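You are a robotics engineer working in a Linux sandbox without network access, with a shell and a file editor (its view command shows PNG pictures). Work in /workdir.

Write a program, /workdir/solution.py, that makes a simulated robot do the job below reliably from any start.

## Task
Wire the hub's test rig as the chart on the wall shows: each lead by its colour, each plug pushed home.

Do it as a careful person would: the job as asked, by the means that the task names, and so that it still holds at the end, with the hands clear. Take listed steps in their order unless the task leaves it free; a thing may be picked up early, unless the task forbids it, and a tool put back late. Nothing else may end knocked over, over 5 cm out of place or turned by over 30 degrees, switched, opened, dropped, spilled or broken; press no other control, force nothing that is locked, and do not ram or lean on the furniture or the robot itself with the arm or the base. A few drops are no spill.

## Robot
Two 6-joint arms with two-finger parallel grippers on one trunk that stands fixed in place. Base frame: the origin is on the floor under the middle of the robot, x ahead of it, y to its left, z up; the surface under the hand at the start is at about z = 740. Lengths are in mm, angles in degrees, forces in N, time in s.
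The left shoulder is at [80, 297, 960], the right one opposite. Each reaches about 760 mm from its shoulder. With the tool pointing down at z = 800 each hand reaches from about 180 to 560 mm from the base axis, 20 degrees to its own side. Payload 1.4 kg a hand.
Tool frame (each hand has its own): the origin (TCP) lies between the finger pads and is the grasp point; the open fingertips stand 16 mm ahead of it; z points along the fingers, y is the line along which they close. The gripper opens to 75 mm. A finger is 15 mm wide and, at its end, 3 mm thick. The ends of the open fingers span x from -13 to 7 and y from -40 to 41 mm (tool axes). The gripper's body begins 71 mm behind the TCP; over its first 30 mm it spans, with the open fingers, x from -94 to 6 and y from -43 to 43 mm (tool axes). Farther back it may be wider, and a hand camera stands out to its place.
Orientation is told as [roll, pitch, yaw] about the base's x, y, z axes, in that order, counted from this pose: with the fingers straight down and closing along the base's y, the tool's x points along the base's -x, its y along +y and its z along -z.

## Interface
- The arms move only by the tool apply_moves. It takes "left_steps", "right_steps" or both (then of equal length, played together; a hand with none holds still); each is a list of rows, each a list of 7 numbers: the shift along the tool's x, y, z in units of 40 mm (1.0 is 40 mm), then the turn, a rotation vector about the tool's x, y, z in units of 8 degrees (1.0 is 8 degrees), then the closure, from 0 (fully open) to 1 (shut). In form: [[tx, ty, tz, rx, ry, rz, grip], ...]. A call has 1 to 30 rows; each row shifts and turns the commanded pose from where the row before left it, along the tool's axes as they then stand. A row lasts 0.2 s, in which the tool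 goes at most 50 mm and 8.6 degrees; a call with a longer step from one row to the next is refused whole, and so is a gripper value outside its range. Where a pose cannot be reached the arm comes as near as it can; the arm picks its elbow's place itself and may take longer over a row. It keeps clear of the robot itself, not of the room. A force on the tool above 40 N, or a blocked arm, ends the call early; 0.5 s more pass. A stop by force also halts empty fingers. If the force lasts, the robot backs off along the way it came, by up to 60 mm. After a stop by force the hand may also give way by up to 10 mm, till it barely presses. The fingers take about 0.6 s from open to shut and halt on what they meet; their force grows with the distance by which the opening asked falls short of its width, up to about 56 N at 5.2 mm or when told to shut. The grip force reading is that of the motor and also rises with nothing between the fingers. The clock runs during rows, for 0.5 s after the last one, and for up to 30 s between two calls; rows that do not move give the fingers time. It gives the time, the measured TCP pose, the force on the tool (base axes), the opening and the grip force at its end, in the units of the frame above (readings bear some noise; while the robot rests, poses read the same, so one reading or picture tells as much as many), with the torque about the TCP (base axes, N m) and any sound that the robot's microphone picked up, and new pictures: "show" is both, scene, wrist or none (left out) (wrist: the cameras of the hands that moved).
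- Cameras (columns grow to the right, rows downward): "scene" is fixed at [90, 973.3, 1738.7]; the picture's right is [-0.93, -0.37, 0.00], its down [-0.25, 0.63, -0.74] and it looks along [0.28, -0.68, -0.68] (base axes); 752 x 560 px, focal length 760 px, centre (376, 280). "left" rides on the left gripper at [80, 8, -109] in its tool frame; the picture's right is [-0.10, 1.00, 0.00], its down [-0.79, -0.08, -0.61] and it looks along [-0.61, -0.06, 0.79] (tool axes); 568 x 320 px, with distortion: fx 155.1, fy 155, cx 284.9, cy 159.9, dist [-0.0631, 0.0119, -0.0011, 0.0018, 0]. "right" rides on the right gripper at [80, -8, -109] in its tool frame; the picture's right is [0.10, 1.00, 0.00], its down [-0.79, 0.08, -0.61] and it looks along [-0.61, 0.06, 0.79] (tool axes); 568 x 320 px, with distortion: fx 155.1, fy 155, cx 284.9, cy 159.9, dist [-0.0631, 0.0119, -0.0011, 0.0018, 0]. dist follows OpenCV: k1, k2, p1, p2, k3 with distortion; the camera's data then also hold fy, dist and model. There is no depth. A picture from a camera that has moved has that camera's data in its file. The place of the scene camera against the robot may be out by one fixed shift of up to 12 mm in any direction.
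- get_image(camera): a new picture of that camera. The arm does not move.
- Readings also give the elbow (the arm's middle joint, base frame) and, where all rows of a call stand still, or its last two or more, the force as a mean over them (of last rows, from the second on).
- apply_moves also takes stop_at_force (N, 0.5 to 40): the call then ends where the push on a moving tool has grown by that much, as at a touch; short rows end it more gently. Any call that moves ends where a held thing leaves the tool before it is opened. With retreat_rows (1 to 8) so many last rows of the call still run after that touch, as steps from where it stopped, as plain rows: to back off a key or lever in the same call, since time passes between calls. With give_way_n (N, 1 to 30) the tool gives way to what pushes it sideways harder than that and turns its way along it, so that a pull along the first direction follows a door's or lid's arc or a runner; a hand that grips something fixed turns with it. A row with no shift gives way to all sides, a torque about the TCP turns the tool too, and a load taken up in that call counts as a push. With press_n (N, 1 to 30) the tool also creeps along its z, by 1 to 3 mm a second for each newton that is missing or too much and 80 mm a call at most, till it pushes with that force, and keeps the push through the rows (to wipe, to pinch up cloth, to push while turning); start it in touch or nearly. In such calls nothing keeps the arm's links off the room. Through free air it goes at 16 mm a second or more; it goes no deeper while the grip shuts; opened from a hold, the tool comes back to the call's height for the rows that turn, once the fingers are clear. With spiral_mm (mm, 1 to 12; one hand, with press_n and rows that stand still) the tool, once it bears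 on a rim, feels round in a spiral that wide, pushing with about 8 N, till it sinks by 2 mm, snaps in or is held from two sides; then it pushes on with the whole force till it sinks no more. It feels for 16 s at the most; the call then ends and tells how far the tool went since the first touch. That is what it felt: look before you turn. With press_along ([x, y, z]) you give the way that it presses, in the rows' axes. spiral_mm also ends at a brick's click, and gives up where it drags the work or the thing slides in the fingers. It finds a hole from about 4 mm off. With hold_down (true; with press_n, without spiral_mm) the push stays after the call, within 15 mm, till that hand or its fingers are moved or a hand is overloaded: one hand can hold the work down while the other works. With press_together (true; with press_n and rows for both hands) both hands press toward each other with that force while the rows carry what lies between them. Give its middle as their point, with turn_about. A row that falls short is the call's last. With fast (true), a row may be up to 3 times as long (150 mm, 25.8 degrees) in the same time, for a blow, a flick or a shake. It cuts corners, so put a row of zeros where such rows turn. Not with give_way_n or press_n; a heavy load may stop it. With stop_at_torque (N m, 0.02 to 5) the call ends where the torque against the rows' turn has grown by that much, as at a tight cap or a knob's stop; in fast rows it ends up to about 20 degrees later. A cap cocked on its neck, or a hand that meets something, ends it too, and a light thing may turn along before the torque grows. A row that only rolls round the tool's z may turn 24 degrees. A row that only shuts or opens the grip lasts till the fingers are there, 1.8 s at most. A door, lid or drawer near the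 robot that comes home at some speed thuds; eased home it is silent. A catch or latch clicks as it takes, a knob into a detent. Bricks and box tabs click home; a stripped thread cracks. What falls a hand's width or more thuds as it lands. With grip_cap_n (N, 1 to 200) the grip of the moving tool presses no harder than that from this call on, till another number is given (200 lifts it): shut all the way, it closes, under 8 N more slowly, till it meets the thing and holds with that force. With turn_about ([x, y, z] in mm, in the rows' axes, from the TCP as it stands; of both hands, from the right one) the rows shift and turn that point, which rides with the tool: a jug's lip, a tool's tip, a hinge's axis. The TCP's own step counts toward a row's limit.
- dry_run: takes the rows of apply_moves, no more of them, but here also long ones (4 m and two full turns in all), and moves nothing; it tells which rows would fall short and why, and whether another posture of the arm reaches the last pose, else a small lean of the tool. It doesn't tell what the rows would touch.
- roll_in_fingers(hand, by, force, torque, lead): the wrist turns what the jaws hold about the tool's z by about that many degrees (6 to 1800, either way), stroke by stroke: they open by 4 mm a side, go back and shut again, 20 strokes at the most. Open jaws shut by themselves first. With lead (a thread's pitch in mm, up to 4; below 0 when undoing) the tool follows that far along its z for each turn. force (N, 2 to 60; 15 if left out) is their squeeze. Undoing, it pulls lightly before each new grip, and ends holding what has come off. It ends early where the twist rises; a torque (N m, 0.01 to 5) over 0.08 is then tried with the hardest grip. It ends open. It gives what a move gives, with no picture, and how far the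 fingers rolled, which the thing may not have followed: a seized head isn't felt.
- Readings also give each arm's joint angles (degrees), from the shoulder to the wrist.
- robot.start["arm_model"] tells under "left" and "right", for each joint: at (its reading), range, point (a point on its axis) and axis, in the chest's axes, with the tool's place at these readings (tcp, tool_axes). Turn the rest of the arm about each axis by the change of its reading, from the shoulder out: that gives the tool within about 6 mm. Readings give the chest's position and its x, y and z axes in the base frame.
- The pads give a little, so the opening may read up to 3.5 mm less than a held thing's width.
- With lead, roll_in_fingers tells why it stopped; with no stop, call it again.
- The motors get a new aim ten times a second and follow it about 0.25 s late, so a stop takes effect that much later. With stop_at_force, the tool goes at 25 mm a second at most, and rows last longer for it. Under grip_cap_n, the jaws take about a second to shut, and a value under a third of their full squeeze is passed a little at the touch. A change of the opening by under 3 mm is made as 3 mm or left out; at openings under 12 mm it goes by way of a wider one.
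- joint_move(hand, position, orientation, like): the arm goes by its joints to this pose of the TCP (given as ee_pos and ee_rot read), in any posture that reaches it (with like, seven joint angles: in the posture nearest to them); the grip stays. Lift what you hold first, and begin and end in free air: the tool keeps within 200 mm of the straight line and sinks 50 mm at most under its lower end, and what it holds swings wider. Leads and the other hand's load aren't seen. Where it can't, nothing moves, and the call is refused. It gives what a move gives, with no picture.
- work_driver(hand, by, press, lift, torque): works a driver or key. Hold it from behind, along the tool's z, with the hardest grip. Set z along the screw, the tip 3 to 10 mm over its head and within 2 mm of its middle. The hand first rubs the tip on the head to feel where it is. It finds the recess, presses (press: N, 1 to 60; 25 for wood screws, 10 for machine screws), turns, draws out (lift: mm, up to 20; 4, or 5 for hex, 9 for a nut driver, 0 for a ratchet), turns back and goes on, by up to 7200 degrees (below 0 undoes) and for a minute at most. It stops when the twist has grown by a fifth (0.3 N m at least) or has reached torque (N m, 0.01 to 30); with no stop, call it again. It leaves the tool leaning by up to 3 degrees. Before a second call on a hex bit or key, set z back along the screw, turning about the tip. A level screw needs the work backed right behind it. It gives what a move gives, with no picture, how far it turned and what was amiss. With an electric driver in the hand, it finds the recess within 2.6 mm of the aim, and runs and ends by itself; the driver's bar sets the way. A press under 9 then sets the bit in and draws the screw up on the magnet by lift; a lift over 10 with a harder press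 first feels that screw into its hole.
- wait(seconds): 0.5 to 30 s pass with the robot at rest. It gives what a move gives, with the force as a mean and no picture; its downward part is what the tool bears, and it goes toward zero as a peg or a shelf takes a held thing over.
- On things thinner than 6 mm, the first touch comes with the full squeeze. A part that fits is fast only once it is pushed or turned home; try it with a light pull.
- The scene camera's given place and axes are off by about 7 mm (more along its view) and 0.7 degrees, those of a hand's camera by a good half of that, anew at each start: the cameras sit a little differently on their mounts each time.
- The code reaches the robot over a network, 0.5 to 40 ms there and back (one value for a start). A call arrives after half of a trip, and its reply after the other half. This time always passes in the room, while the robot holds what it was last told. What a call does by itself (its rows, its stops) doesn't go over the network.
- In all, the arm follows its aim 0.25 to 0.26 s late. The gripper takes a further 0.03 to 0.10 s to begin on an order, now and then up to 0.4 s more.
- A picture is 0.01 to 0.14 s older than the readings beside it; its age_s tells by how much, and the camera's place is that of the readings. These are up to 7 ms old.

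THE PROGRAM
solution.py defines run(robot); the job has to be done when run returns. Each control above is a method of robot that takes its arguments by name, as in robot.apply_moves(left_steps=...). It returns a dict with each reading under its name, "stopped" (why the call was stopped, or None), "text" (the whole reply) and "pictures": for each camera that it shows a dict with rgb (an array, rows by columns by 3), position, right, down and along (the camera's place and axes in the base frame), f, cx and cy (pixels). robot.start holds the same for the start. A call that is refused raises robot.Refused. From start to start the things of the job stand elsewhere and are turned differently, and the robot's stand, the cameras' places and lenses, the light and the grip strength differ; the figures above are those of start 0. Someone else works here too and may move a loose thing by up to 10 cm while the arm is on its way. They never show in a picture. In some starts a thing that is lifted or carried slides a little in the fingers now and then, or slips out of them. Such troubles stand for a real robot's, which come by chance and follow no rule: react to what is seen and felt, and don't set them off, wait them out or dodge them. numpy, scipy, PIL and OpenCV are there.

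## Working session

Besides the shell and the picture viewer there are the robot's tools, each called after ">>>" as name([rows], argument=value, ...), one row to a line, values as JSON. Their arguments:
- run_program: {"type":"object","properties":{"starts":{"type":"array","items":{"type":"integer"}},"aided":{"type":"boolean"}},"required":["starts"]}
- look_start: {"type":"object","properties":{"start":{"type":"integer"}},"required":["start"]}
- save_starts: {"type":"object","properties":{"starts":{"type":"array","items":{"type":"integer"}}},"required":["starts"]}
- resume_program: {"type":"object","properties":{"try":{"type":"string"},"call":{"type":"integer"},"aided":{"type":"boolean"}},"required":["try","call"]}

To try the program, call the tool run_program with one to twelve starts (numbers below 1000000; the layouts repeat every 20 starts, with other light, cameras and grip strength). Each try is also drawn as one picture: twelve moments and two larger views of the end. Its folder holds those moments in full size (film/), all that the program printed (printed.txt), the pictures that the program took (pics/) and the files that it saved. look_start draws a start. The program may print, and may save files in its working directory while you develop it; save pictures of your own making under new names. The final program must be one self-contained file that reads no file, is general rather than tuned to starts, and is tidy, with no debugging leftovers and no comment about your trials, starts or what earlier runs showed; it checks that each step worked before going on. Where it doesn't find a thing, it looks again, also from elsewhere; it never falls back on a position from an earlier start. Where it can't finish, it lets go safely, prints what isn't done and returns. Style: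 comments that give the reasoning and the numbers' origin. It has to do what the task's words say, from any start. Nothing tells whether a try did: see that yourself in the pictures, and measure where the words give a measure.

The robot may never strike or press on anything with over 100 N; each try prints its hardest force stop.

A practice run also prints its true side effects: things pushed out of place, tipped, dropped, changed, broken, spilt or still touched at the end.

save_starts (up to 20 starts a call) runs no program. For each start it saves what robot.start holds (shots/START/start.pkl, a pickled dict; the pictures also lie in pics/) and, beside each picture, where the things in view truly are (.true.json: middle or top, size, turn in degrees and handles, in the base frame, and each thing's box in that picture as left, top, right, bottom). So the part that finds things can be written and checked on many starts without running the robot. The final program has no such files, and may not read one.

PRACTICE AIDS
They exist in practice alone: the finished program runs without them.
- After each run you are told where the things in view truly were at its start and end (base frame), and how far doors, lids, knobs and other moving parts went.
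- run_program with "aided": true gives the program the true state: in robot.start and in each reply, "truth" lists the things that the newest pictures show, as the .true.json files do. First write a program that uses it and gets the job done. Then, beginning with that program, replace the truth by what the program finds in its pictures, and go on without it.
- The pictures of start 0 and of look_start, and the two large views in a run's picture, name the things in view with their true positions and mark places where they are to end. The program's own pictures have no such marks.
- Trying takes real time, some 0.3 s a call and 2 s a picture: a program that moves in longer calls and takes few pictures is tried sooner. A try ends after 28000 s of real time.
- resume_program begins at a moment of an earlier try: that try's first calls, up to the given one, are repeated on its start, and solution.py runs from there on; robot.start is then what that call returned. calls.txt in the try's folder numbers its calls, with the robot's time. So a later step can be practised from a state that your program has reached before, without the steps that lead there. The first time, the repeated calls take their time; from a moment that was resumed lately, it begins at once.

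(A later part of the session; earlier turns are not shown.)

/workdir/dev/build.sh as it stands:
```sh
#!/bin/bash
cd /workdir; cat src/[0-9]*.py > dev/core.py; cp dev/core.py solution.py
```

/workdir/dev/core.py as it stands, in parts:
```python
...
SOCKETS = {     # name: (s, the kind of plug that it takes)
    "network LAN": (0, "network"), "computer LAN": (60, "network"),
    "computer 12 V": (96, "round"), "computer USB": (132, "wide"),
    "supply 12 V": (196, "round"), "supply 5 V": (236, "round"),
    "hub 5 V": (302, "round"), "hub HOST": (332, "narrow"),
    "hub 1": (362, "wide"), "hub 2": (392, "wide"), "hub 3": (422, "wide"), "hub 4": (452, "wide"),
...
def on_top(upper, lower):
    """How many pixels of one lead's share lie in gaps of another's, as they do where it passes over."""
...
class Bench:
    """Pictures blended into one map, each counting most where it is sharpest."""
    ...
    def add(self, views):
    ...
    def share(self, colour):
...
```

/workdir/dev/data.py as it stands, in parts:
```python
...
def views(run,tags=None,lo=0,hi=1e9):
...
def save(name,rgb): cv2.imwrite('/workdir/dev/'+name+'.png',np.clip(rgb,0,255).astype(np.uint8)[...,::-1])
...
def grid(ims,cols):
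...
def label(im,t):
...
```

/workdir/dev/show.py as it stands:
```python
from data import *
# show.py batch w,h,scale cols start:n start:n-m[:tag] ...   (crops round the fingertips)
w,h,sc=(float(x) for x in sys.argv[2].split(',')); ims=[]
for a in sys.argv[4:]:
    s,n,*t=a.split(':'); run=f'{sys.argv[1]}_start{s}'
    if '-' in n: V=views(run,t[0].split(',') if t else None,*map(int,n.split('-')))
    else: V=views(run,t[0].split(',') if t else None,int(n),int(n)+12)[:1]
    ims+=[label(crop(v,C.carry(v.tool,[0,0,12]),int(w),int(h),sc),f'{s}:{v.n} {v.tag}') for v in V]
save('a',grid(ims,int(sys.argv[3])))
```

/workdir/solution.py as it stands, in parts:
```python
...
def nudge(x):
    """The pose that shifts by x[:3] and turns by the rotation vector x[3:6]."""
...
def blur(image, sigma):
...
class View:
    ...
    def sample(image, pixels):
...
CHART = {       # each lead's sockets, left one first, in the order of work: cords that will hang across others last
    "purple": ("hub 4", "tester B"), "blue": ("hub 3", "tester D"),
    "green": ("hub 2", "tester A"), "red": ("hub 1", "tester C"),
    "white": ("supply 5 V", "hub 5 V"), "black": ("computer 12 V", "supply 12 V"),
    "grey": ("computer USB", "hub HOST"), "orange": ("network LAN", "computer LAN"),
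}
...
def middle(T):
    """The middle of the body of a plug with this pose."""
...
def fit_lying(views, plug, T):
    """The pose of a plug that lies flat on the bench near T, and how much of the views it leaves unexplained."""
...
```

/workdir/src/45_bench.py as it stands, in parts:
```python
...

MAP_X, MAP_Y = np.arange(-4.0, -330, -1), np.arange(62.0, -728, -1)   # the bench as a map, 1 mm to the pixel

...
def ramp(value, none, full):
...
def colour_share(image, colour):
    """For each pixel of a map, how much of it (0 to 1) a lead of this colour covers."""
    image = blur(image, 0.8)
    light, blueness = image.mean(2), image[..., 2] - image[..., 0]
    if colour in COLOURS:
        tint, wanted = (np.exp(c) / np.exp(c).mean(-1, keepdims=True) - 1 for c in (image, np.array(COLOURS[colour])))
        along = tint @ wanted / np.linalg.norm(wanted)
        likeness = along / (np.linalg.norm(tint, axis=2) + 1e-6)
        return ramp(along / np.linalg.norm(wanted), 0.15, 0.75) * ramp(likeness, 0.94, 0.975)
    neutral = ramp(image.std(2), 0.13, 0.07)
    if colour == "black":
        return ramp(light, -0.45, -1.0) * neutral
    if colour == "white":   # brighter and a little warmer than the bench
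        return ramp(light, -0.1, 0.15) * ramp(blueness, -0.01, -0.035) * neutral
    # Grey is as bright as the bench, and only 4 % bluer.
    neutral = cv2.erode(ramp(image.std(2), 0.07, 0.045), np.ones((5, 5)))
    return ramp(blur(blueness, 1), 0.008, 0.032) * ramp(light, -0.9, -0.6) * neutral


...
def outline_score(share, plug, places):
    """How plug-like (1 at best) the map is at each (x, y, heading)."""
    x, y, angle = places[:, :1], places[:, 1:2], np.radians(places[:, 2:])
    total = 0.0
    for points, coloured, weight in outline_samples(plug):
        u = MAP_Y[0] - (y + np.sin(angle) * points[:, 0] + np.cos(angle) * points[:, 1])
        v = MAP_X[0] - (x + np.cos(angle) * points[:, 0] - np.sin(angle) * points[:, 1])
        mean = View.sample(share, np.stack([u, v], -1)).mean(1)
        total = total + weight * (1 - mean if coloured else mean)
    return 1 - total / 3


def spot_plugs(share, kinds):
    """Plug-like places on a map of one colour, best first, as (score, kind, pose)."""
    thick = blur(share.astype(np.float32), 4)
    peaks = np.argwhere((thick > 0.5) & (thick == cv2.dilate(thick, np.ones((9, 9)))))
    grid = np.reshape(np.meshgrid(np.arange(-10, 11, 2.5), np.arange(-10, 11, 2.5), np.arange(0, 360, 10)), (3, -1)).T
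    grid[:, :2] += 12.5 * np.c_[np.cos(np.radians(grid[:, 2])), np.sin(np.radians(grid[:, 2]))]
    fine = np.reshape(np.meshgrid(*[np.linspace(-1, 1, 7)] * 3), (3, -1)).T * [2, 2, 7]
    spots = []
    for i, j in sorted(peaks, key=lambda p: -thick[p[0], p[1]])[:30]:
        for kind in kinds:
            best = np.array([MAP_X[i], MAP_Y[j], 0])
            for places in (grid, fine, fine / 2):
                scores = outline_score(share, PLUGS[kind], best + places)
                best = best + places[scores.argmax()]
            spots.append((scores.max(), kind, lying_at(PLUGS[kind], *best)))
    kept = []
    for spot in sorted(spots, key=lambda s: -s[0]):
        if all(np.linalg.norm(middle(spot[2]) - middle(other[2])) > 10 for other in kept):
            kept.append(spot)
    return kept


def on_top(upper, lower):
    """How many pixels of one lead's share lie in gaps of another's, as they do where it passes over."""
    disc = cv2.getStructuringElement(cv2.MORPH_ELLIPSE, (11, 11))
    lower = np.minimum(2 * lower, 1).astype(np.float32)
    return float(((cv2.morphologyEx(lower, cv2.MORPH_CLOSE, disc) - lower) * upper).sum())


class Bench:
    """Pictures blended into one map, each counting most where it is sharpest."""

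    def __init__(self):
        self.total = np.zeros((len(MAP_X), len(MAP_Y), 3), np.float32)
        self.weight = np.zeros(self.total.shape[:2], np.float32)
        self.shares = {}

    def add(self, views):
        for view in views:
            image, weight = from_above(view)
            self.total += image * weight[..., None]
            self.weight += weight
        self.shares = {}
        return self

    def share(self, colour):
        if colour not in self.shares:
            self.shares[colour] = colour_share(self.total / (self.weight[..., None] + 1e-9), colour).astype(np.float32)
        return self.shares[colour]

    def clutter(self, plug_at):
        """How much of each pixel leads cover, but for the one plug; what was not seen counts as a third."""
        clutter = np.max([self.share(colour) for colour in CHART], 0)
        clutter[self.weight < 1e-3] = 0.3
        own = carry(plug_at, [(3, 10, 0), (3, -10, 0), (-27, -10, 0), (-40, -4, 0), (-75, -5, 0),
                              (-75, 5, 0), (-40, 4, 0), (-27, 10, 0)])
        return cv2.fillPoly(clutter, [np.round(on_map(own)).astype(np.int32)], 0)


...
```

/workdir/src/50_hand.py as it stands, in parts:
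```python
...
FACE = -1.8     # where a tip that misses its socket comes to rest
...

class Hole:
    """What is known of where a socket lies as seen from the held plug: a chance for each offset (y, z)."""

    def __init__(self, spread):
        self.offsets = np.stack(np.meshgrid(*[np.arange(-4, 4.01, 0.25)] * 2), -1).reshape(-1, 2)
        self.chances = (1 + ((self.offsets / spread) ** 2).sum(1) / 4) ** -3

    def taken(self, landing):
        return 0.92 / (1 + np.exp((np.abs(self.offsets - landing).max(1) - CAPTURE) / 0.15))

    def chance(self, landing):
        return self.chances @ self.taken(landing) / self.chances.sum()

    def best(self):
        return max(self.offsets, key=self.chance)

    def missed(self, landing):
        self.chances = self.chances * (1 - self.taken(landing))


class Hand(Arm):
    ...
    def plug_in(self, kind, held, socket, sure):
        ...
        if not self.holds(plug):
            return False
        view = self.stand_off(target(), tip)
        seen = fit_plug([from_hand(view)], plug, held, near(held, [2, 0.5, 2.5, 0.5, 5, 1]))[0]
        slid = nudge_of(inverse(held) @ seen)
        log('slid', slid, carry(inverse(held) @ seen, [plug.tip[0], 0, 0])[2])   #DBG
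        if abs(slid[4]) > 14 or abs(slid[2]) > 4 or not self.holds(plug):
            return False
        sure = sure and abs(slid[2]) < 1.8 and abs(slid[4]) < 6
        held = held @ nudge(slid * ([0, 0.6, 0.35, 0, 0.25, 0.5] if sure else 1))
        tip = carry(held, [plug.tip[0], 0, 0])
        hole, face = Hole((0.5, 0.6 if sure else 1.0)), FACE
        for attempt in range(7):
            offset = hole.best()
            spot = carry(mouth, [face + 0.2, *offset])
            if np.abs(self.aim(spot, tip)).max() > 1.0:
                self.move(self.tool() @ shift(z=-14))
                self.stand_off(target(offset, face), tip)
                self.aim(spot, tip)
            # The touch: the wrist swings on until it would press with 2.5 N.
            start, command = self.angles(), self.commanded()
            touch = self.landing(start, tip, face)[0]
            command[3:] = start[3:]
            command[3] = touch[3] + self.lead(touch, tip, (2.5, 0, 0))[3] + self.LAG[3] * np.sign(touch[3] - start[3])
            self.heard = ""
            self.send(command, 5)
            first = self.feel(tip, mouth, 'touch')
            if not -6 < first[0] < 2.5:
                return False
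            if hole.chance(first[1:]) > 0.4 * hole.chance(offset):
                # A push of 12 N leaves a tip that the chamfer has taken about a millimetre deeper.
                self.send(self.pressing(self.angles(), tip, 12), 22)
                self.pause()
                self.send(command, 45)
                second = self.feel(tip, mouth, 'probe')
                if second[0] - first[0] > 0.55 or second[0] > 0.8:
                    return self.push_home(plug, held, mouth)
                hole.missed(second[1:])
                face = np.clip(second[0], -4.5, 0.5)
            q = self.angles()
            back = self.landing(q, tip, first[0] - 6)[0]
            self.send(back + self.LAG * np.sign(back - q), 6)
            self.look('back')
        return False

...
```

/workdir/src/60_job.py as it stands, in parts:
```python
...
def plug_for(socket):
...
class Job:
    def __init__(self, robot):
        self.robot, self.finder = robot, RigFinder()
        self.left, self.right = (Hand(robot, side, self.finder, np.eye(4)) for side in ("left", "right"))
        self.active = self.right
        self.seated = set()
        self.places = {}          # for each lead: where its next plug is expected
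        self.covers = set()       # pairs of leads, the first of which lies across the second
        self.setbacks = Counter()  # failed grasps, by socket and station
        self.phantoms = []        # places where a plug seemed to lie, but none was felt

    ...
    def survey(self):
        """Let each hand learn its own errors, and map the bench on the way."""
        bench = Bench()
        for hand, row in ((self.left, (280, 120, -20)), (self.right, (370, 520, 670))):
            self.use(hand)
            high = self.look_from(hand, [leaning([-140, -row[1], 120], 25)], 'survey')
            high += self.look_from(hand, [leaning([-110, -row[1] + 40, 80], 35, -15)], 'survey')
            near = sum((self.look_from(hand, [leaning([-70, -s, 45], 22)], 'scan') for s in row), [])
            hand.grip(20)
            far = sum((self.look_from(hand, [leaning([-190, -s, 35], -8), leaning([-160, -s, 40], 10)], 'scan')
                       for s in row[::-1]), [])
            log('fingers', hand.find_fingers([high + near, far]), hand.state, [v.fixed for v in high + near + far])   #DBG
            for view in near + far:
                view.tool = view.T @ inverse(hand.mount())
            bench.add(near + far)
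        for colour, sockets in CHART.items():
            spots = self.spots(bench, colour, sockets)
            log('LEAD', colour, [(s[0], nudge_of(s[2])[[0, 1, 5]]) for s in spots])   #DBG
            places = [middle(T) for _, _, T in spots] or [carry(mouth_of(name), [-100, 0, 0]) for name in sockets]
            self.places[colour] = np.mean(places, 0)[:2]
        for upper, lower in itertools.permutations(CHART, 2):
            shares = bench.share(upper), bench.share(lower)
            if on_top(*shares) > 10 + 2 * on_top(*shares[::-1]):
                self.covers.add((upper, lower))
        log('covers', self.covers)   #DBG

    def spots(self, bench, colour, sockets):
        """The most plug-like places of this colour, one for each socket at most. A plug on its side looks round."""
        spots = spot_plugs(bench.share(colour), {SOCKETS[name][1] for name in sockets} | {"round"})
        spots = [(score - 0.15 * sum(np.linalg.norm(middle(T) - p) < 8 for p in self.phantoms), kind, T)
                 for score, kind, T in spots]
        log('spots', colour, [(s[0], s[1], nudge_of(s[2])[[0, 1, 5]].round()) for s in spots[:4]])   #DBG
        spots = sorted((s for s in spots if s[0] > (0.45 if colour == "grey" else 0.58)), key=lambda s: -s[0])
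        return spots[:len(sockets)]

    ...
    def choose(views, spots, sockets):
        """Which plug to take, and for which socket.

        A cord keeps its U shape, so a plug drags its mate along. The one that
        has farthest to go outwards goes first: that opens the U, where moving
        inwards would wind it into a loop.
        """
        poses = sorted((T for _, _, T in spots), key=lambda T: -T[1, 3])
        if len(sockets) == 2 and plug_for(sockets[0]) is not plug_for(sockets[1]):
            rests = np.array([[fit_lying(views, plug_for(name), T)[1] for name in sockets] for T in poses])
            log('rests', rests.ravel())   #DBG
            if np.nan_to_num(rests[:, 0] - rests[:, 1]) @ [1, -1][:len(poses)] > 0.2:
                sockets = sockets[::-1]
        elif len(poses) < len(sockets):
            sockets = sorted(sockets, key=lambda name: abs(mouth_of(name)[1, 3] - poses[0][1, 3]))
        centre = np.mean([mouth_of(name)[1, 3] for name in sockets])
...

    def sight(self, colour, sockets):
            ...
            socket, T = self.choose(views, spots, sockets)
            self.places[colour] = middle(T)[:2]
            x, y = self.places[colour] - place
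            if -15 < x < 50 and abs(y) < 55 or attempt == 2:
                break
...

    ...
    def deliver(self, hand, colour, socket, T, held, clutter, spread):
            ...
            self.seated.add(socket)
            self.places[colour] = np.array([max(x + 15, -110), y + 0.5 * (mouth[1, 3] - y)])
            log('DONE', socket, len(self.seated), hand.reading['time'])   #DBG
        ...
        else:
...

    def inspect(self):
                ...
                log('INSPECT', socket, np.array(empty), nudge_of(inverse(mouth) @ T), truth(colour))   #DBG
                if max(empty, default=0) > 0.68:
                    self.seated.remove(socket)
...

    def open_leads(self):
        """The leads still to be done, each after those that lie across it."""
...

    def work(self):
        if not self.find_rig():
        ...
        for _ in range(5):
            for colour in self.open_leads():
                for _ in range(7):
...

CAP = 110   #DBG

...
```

```bash
cd /workdir && for s in 4 7; do echo == $s; cut -c1-200 runs/017_start$s/out.txt | grep -v "miss\|LEAD\|short"; done; grep INSPECT runs/017_start1/out.txt
```

```text
== 4
17 fingers True [ -0.16  -0.35   0.21  -1.55  -0.19  -2.9   -4.65  -2.06   0.76   0.08  -0.34   0.13   0.82 -10.36   0.42  -0.2    0.36   0.18] (True True True True True True True True)
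34 fingers True [ -0.09  -0.01   0.96   2.06   0.54  -5.55  -1.91   1.44   0.42  -0.17  -0.16  -0.11 -17.5  -19.31  -1.08  -0.02   0.45  -0.07] (True True True True True True True True)
34 spots purple ((0.96 wide [-131. -579.  -16.]) (0.96 narrow [-142. -616.  -17.]) (0.58 round [-327. -548.   -2.]) (0.55 round [-328. -560.    3.]))
34 spots blue ((0.92 narrow [ -33. -605.   -9.]) (0.91 wide [ -36. -565.   -9.]))
34 spots green ((0.93 wide [ -87. -367.    2.]) (0.92 narrow [ -86. -407.    2.]))
34 spots red ((0.90 narrow [ -33. -524.   -4.]) (0.90 wide [ -30. -485.   -4.]))
34 spots white ((1.00 round [-101. -328.   -7.]) (1.00 round [ -96. -289.   -7.]) (0.51 round [-165. -322.  175.]))
34 spots black ((0.99 round [-107.   23.    2.]) (0.97 round [-106.  -17.    0.]))
34 spots grey ((0.67 narrow [-110. -242.  -10.]) (0.66 wide [-100. -204.  -13.]) (0.63 round [-142.   42.  166.]) (0.57 round [-96.  31. -15.]))
34 spots orange ((0.83 network [-175. -108.   26.]) (0.81 round [-326. -186.    0.]) (0.77 network [-161. -146.   22.]))
34 covers {('black', 'grey'), ('orange', 'red')}
38 spots purple ((1.00 wide [-131. -578.  -13.]) (0.97 round [-141. -617.  -15.]))
38 rests [6.77 7.83 8.88 6.56]
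38 SIGHT hub 4 (([-131.86 -577.74  -14.16] 6.77) ([-135.44 -578.63  -12.57] 9.54)) truth ()
38 GRASP right (-13.20 40.00 False) 0.22 0.22
42 down [-0.35 -0.23 -0.01] [ 0.43 -0.05 -0.29] [-1.7 -1.3  6.1]
44 shut True 14.70
44 TRY hub_4 wide 0.14
48 slid [-1.75  0.01  1.95  0.01 -2.81  0.8 ] 2.32
53 touch [-3.59 -1.33 -2.08] rot [-0.17 -0.99 -0.09] F [-1.2  0.1  2.1] 14.70 
58 touch [-3.6  -1.36 -1.62] rot [-0.27 -0.72 -0.08] F [-1.4 -0.5  1.2] 14.70 
62 touch [-3.64 -1.17 -2.24] rot [-0.11 -0.97 -0.05] F [0.5 1.2 0.2] 14.70 
74 touch [-3.53  0.12 -3.56] rot [-0.12  2.15 -0.74] F [-4.5 -2.1  2.2] 14.70 
81 touch [-3.36  0.81 -0.37] rot [-0.43  2.99 -0.51] F [-2.1  0.2  0.8] 14.70 
83 probe [-3.43  1.25 -0.61] rot [-0.49  3.08 -0.32] F [ 0.3 -0.1  1.3] 14.70 
89 touch [-2.66  0.61  2.71] rot [-0.84  3.19 -0.5 ] F [-2.7 -2.8  0.1] 14.70 
101 touch [-3.42 -0.63 -0.03] rot [-0.91  2.67 -1.07] F [-4.6 -1.5  1.4] 14.70 
103 probe [-3.5  -0.38 -0.4 ] rot [-0.91  2.75 -1.1 ] F [-4.3 -1.6  1.3] 14.70 
105 FAILED hub 4 14.70
105 ASIDE [ -85. -452.    0.] 0
112 spots purple ((1.00 wide [ -86. -451.    2.]))
114 spots purple ((1.00 wide [ -85. -451.    2.]) (0.87 narrow [-157. -625.  -48.]))
114 rests [6.53 7.98  inf  inf]
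114 SIGHT hub 4 (([ -85.4  -451.82    0.96] 6.53) ([ -89.38 -451.49    3.67] 9.79)) truth ()
114 GRASP right (-13.20 40.00 False) 0.16 0.16
118 down [-0.12  0.01  0.28] [ 0.93 -0.38 -0.13] [-1.1 -0.3  4.3]
120 shut True 14.70
120 TRY hub_4 wide 0.00
124 slid [-1.73 -0.04  1.67 -0.07 -2.37  0.58] 1.99
130 touch [-1.    0.65  0.65] rot [-0.12  0.6   0.24] F [-2.9 -0.7  1.7] 14.70 
132 probe [2.01 0.77 0.62] rot [0.   0.05 0.09] F [-3.1 -2.3  3.8] 14.70 
134 push [7.1  0.67 0.74] rot [ 0.26 -0.53 -0.1 ] F [ 0.6 -0.1 -1.2] 14.70 snap
134 DONE hub 4 1 129.20
134 CAP
151 INSPECT hub 4 [0.47 0.42] [-0.85  0.45  0.01  0.05 -1.07  0.62] ()
== 7
17 fingers True [-0.12  0.71 -0.19  1.36  1.19 -1.61 -0.61  1.86 -0.49 -0.52 -0.14 -0.23 -1.91  3.59 -1.57 -0.03  0.57  0.02] (True True True True True True True True)
34 fingers True [ 0.58 -0.5   0.98 -1.14  2.87 -1.69  1.47  0.81  0.33 -0.42  0.06 -0.05  4.42 -5.53 -2.28  0.01  0.64 -0.12] (True True True True True True True True)
34 spots purple ((0.96 narrow [-127. -592.   20.]) (0.94 wide [-137. -554.   18.]))
34 spots blue ((0.99 narrow [-123. -703.  -25.]) (0.98 wide [-104. -667.  -24.]) (0.53 round [-286. -592.  168.]))
34 spots green ((0.92 wide [-102. -364.   -7.]) (0.89 narrow [-107. -404.   -8.]))
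34 spots red ((0.90 narrow [ -44. -510.  -22.]) (0.89 wide [ -28. -473.  -22.]))
34 spots white ((1.00 round [-111. -289.  -29.]) (0.99 round [-125. -323.  -26.]))
34 spots black ((0.99 round [-164.    2.   28.]) (0.96 round [-144.  -32.   28.]) (0.25 round [-312.  -74.  114.]))
34 spots grey ((0.72 round [-100. -227.   12.]) (0.65 wide [-111. -189.   12.]) (0.35 round [-304.   38. -178.]))
34 spots orange ((0.80 network [-140. -108.  -10.]) (0.75 network [-158. -146.  -15.]) (0.46 round [-229.  -86.  -11.]))
34 covers {('orange', 'red')}
38 spots purple ((1.00 wide [-137. -553.   20.]) (0.99 narrow [-129. -593.   20.]))
38 rests [ 7.69  9.33 10.26  8.42]
38 SIGHT hub 4 (([-138.26 -553.72   19.5 ] 7.69) ([-140.7  -555.14   17.88] 11.29)) truth ()
38 GRASP right (-13.20 40.00 False) 0.03 0.03
42 down [0.25 0.26 0.32] [-2.21 -0.95 -0.3 ] [-3.4 -1.6  9.2]
44 shut True 14.80
44 TRY hub_4 wide 0.14
48 slid [-1.51 -0.04  0.95  0.04 -1.19  0.7 ] 1.11
52 touch [-0.74 -0.45  0.66] rot [-0.41  0.89 -0.15] F [-8.1 -1.3  2.9] 14.80 
54 probe [2.45 0.27 0.62] rot [-0.21  0.21 -0.19] F [-4.8 -1.1  2.9] 14.80 
56 push [7.72 0.34 0.52] rot [-0.14 -0.27 -0.15] F [ 0.3  0.2 -0.7] 14.80 snap
56 DONE hub 4 1 57.80
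60 spots purple ((1.00 round [ -95. -615.  -39.]))
64 spots purple ((0.99 narrow [ -96. -615.  -38.]))
64 SIGHT tester B (([ -95.94 -615.5   -38.92] 7.72) ([ -97.93 -616.3   -39.17] 9.33)) truth ()
64 GRASP right (-13.20 40.00 False) 0.01 0.01
68 down [0.02 0.18 0.07] [ 0.16  1.04 -0.6 ] [-1.   0.8  4.3]
70 shut True 11.20
70 TRY tester_B narrow 0.07
74 slid [-0.32 -0.04 -0.11 -0.01 -5.49  0.47] 0.35
77 touch [-1.63 -0.05 -0.84] rot [-0.06 -0.11 -0.04] F [-4.2 -0.2  2.3] 11.00 
79 probe [-0.22  0.21 -0.91] rot [ 0.02 -0.4   0.01] F [-3.9  1.4  2.5] 11.00 
81 push [5.18 0.63 0.63] rot [-0.01 -1.    0.07] F [-4.5  0.8 -0.3] 11.00 snap
81 DONE tester B 2 81.60
85 spots blue ((0.99 narrow [-143. -693.  -62.]) (0.99 wide [-107. -671.  -58.]))
85 rests [ 8.32  9.8  10.76  9.08]
85 SIGHT hub 3 (([-107.77 -671.56  -59.63] 8.32) ([-109.31 -672.07  -59.27] 10.58)) truth ()
85 GRASP right (-13.20 40.00 False) 0.25 0.25
89 down [-0.14 -0.34 -0.03] [ 0.67  1.06 -0.08] [ 0.1 -0.3  3.7]
91 shut True 14.80
91 TRY hub_3 wide 0.00
95 slid [-0.5  -0.22  0.58 -0.01  0.2   0.45] 0.55
106 touch [-1.44 -0.52  0.08] rot [-0.15  0.3  -0.25] F [-3.8 -0.7  2.5] 14.80 
108 probe [0.25 0.03 0.06] rot [ 0.04 -0.01 -0.13] F [-1.3 -0.4  1.9] 14.80 
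110 push [7.15 0.12 1.01] rot [ 0.12 -0.89 -0.15] F [-0.1 -0.6 -1.8] 14.80 snap
110 DONE hub 3 3 112.90
110 CAP
127 INSPECT tester B [-0.02 -0.09] [-1.64  0.74  0.52 -0.63 -4.    0.09] ()
127 INSPECT hub 4 [0.47 0.27] [-0.89  0.31  0.14  0.63 -1.06  0.53] ()
127 INSPECT hub 3 [0.48 0.62 0.42] [-0.16  0.   -0.56 -0.38  1.5   0.19] ()
150 INSPECT hub 4 [0.46 0.28] [-0.68  0.42 -0.42  0.12 -2.29  0.96] ()
150 INSPECT tester B [-0.   -0.05] [-1.62  0.4   0.7  -0.51 -2.15  0.05] ()
150 INSPECT hub 3 [0.45 0.62 0.43] [-0.2   0.11 -0.58 -0.16 -0.24  0.36] ()
150 INSPECT tester D [-0.08 -0.01 -0.06] [-2.38  0.54  0.55 -0.26 -4.55  0.18] ()
```

```bash
cd /workdir/dev && sed -n '/^44 TRY/,/^105/p' ../runs/017_start4/out.txt | cut -c1-120; python show.py 017 200,130,2 4 4:44 4:46 4:48 4:53 4:62 4:74 4:83 4:103; cp a.png b.png; cat > maps.py <<'E'
from data import *
# maps.py batch start... : the survey's map
ims=[]
for s in sys.argv[2:]:
    B=C.Bench().add(views(f'{sys.argv[1]}_start{s}',['scan'],0,36))
    m=B.total/(B.weight[...,None]+1e-9); im=np.clip(np.exp(m)*140,0,255).astype(np.uint8).copy()
    for n,(at,kind) in C.SOCKETS.items(): cv2.circle(im,(int(62+at),2),3,(255,0,255),-1)
    ims.append(label(im,s))
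    import itertools
    print(s,[(a,b,round(C.on_top(B.share(a),B.share(b))),round(C.on_top(B.share(b),B.share(a)))) for a,b in itertools.combinations(C.CHART,2) if C.on_top(B.share(a),B.share(b))+C.on_top(B.share(b),B.share(a))>3])
save('a',grid(ims,2))
E
python maps.py 017 1 4 7
```

```text
44 TRY hub_4 wide 0.14
48 short -1.25 -0.63
48 slid [-1.75  0.01  1.95  0.01 -2.81  0.8 ] 2.32
48 miss [-1.37 -1.72]
49 miss [-0.33 -1.11]
50 miss [0.16 0.99]
51 miss [0.45 0.24]
53 touch [-3.59 -1.33 -2.08] rot [-0.17 -0.99 -0.09] F [-1.2  0.1  2.1] 14.70 
55 miss [0.24 0.76]
56 miss [0.11 0.33]
58 touch [-3.6  -1.36 -1.62] rot [-0.27 -0.72 -0.08] F [-1.4 -0.5  1.2] 14.70 
60 miss [0.3  0.31]
62 touch [-3.64 -1.17 -2.24] rot [-0.11 -0.97 -0.05] F [0.5 1.2 0.2] 14.70 
64 miss [0.12 0.92]
65 miss [0.51 0.84]
66 miss [-1.58 -0.32]
67 miss [ 0.06 -1.05]
70 short 1.18 -0.04
70 miss [-2.19 -1.26]
71 miss [-0.88  0.3 ]
72 miss [-0.54  0.39]
74 touch [-3.53  0.12 -3.56] rot [-0.12  2.15 -0.74] F [-4.5 -2.1  2.2] 14.70 
76 miss [-1.27  2.39]
77 miss [0.54 1.12]
78 miss [0.61 0.66]
79 miss [-0.42  0.2 ]
81 touch [-3.36  0.81 -0.37] rot [-0.43  2.99 -0.51] F [-2.1  0.2  0.8] 14.70 
83 probe [-3.43  1.25 -0.61] rot [-0.49  3.08 -0.32] F [ 0.3 -0.1  1.3] 14.70 
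85 miss [-1.84  1.28]
86 miss [-0.93  1.03]
87 miss [-0.12 -0.52]
89 touch [-2.66  0.61  2.71] rot [-0.84  3.19 -0.5 ] F [-2.7 -2.8  0.1] 14.70 
91 miss [-0.66 -2.2 ]
92 miss [-0.07 -2.  ]
93 miss [0.6  0.73]
94 miss [-2.37  0.15]
97 short -0.46 -0.26
97 miss [-2.87  1.15]
98 miss [-0.3   1.69]
99 miss [-0.46  0.39]
101 touch [-3.42 -0.63 -0.03] rot [-0.91  2.67 -1.07] F [-4.6 -1.5  1.4] 14.70 
103 probe [-3.5  -0.38 -0.4 ] rot [-0.91  2.75 -1.1 ] F [-4.3 -1.6  1.3] 14.70 
105 FAILED hub 4 14.70
1 [('white', 'orange', 0, 18)]
4 [('purple', 'black', 8, 0), ('green', 'grey', 5, 0), ('red', 'orange', 0, 16), ('black', 'grey', 432, 3)]
7 [('red', 'orange', 0, 12)]
```

View /workdir/dev/b.png

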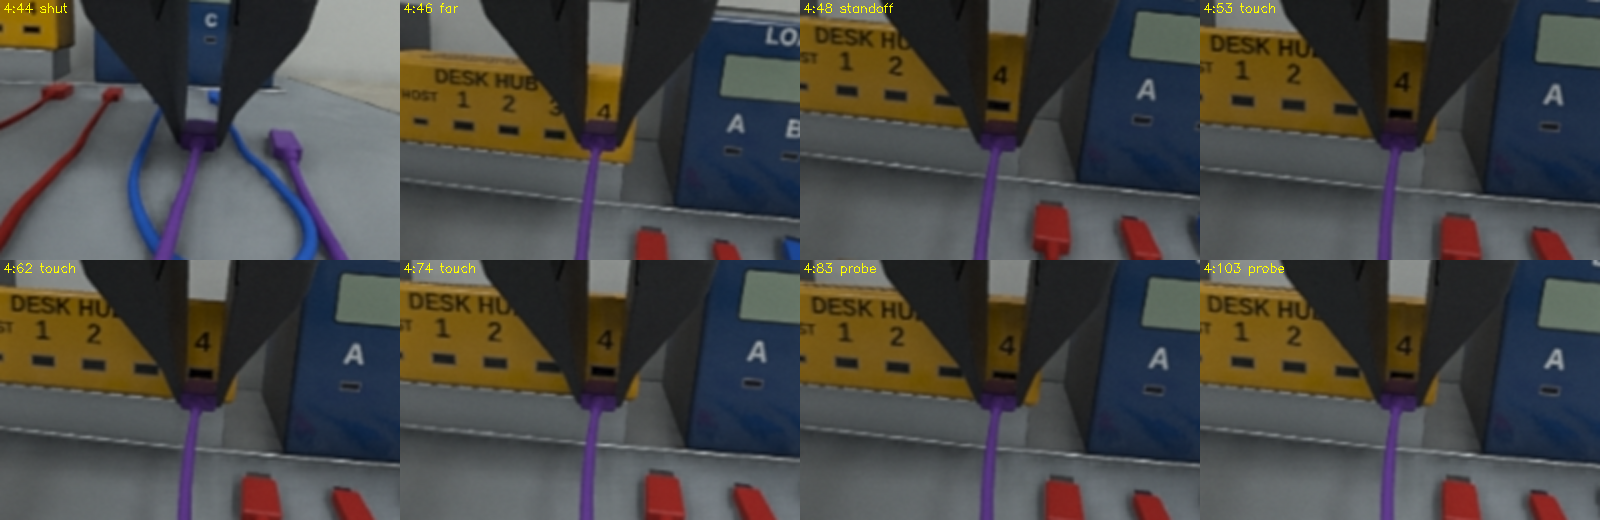

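View /workdir/dev/a.png

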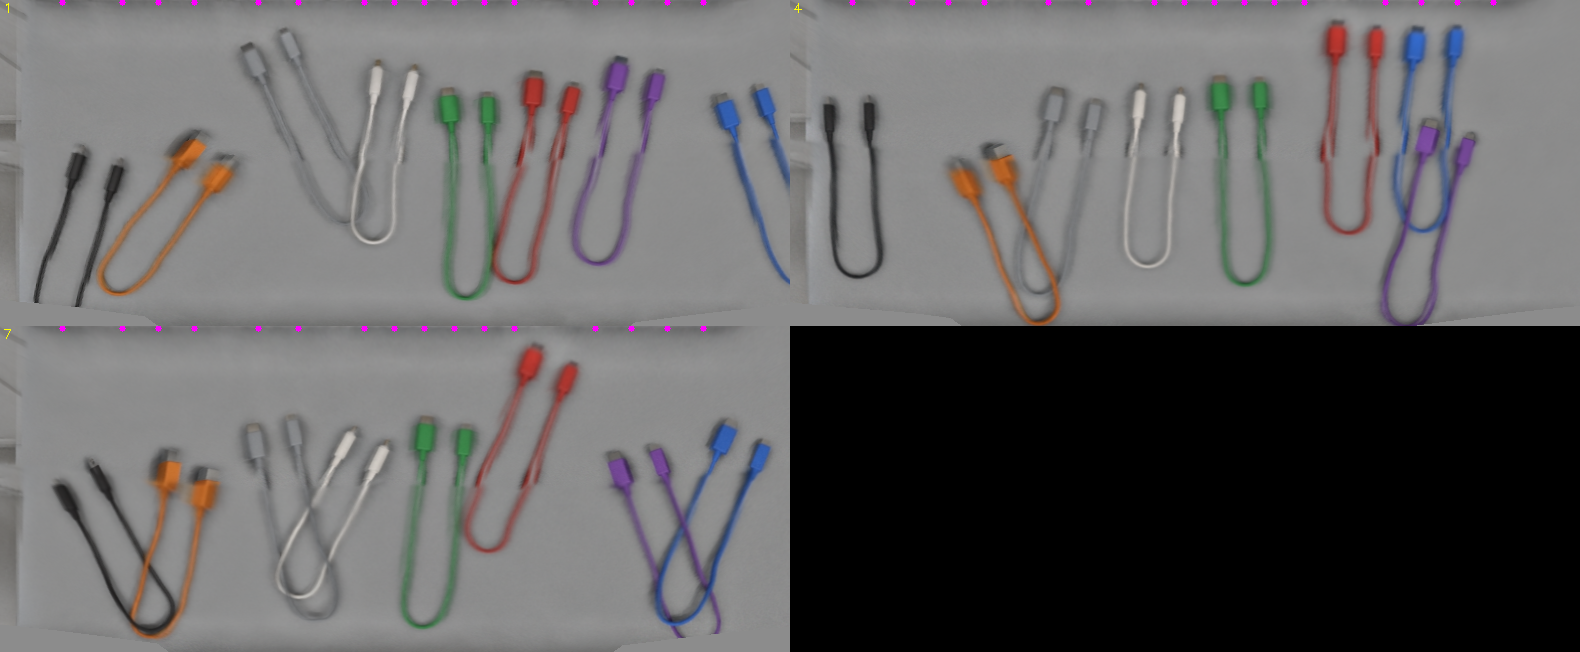

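```bash
cd /workdir/dev && python show.py 017 56,44,6 5 4:40 4:42 4:44 4:48 4:83 4:116 4:118 4:120 4:124 4:130
```

```text
(no output)
```

View /workdir/dev/a.png

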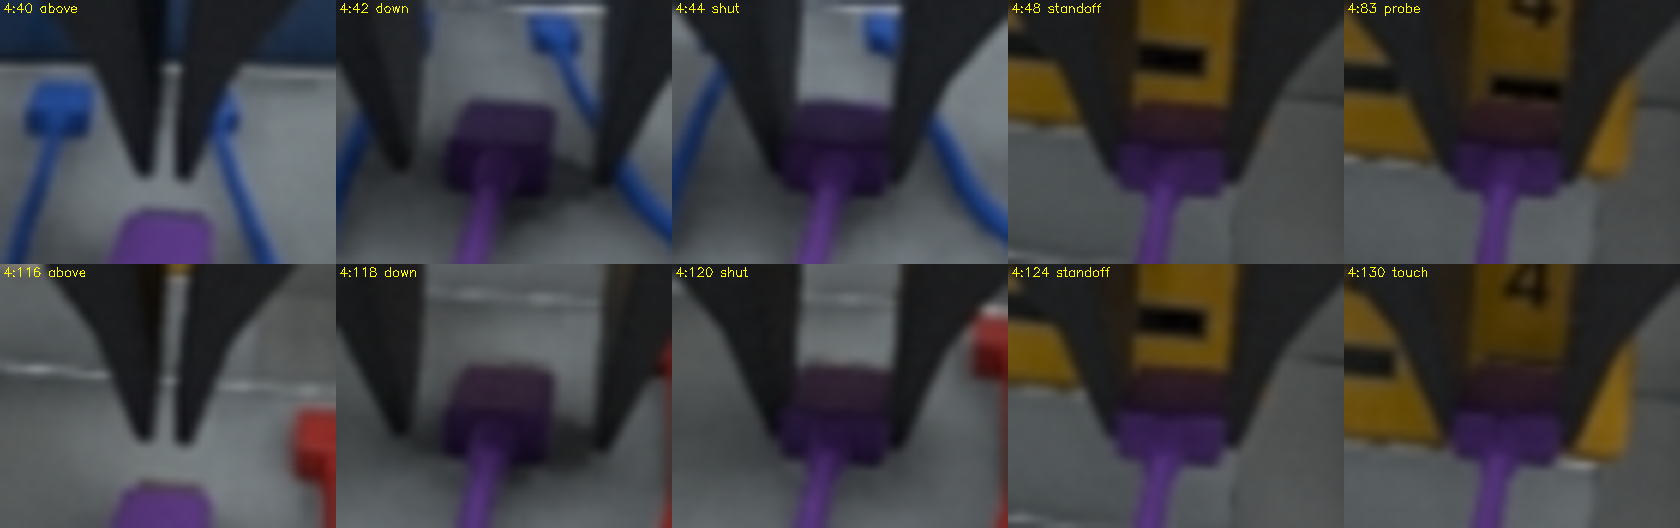

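```bash
cd /workdir && python - <<'E'
p='src/45_bench.py'; s=open(p).read()
a=s.index('def on_top('); b=s.index('class Bench:')
s=s[:a]+s[b:]
s=s.replace("MAP_X, MAP_Y = np.arange(-4.0, -330, -1)","MAP_X, MAP_Y = np.arange(-4.0, -300, -1)").replace("np.arange(62.0, -728, -1)","np.arange(50.0, -745, -1)")
s=s.replace("    neutral = cv2.erode(ramp(image.std(2), 0.07, 0.045), np.ones((5, 5)))\n","    neutral = cv2.erode(ramp(image.std(2), 0.07, 0.045), np.ones((5, 5))) * (MAP_Y < 15)   # so is the bench's edge\n")
s=s.replace("View.sample(share, np.stack([u, v], -1)).mean(1)","View.sample(share, np.stack([u, v], -1)).mean(1)")
s=s.replace("    thick = blur(share.astype(np.float32), 4)\n","    thick = blur(share, 4) * (MAP_X[:, None] > MAP_X[-25])\n")
open(p,'w').write(s)

p='src/60_job.py'; s=open(p).read()
s=s.replace("        self.covers = set()       # pairs of leads, the first of which lies across the second\n","")
a=s.index("        for upper, lower in itertools"); b=s.index("    def spots(")
s=s[:a]+"\n"+s[b:]
s=s.replace("            self.places[colour] = np.mean(places, 0)[:2]\n","            self.places[colour] = np.mean([p for p in places if np.linalg.norm(p - places[0]) < 110], 0)[:2]\n")
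a=s.index("    def open_leads("); b=s.index("    def work(")
s=s[:a]+s[b:]
s=s.replace("for colour in self.open_leads():","for colour in CHART:")
s=s.replace("""            rests = np.array([[fit_lying(views, plug_for(name), T)[1] for name in sockets] for T in poses])
""","""            rests = np.minimum([[fit_lying(views, plug_for(name), T)[1] for name in sockets] for T in poses], 99)
""").replace("np.nan_to_num(rests[:, 0] - rests[:, 1])","(rests[:, 0] - rests[:, 1])")
s=s.replace("""            self.places[colour] = middle(T)[:2]
            x, y""","""            self.places[colour] = middle(T)[:2]
            self.mate = max((middle(spot[2])[:2] for spot in spots), key=lambda p: np.linalg.norm(p - middle(T)[:2]))
            x, y""")
s=s.replace("np.array([max(x + 15, -110), y + 0.5 * (mouth[1, 3] - y)])","np.array([max(self.mate[0], -140), self.mate[1] + 0.1 * (mouth[1, 3] - y)])")
s=s.replace("if max(empty, default=0) > 0.68:","if empty and np.mean(sorted(empty)[-2:]) > 0.72:")
s=s.replace("CAP = 110","CAP = 800")
open(p,'w').write(s)

p='src/50_hand.py'; s=open(p).read()
a=s.index("class Hole:"); b=s.index("    def taken(")
s=s[:a]+'''class Hole:
    """What is known of where a socket lies as seen from the held plug: a chance for each offset (y, z)."""

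    def __init__(self, spread):
        self.offsets = np.stack(np.meshgrid(*[np.arange(-4, 4.01, 0.25)] * 2), -1).reshape(-1, 2)
        self.untried = np.ones(len(self.offsets))
        self.spread = spread
        self.face = FACE
        self.expect(FACE)

    def expect(self, face):
        """A tip that meets the face early is farther from the camera than was thought, and so lower."""
        self.face = np.clip(face, -5, 0.5)
        early = max(0, FACE - 0.5 - self.face)
        off = (self.offsets - (0, 0.5 * early)) / np.add(self.spread, (0, 0.3 * early))
        self.chances = self.untried * (1 + (off ** 2).sum(1) / 4) ** -3

'''+s[b:]
s=s.replace('''        self.chances = self.chances * (1 - self.taken(landing))
''','''        self.untried *= 1 - self.taken(landing)
''')
s=s.replace("hole, face = Hole((0.5, 0.6 if sure else 1.0)), FACE","hole = Hole((0.5, 0.6 if sure else 1.0))")
s=s.replace("            offset = hole.best()\n","            offset, face = hole.best(), hole.face\n")
s=s.replace("if hole.chance(first[1:]) > 0.4 * hole.chance(offset):","if hole.chance(first[1:]) > 0.35 * hole.chance(offset) or attempt and first[0] > face + 0.5:")
s=s.replace('''                face = np.clip(second[0], -4.5, 0.5)
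''','''                hole.expect(second[0])
            else:
                hole.expect(first[0] + 0.1)
''')
s=s.replace("held = held @ nudge(slid * ([0, 0.6, 0.35, 0, 0.25, 0.5] if sure else 1))","held = held @ nudge(slid * ([0, 0.6, 0.2, 0, 0.2, 0.5] if sure else 1))")
s=s.replace("sure = sure and abs(slid[2]) < 1.8 and abs(slid[4]) < 6","sure = sure and abs(slid[2] - 0.5) < 2.2 and abs(slid[4]) < 7")
open(p,'w').write(s)
E
grep -n "^BENCH =" runs/015_start1/solution.py; sed -i 's/int(62+at)/int(50+at)/' dev/maps.py; dev/build.sh; cd dev; python - <<'E'
from data import *
h=C.Hole((.5,.6)); print(h.best()); h.expect(-3.5); print(h.best()); h.missed(h.best()); h.expect(-3.5); print(h.best())
for s in (1,4,7):
    B=C.Bench().add(views(f'017_start{s}',['scan'],0,36))
    for c in ('grey','orange'): print([(round(a,2),k,T[:2,3].round()) for a,k,T in C.spot_plugs(B.share(c),{'round','wide','narrow'})[:4]])
E
```

```text
124:BENCH = -48.0   # the bench top lies this far under the row of sockets
[0. 0.]
[0.  0.5]
[0.   1.75]
[(np.float32(0.74), 'narrow', array([ -57., -185.])), (np.float32(0.71), 'round', array([ -39., -221.]))]
[(np.float32(0.93), 'wide', array([-146., -135.])), (np.float32(0.89), 'wide', array([-171., -163.]))]
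[(np.float32(0.67), 'narrow', array([-110., -242.])), (np.float32(0.66), 'wide', array([-100., -204.])), (np.float32(0.31), 'round', array([-225., -218.]))]
[(np.float32(0.87), 'wide', array([-175., -108.])), (np.float32(0.83), 'wide', array([-161., -147.]))]
[(np.float32(0.72), 'round', array([-100., -227.])), (np.float32(0.65), 'wide', array([-111., -189.]))]
[(np.float32(0.87), 'wide', array([-140., -108.])), (np.float32(0.82), 'wide', array([-158., -145.])), (np.float32(0.46), 'round', array([-229.,  -86.]))]
```

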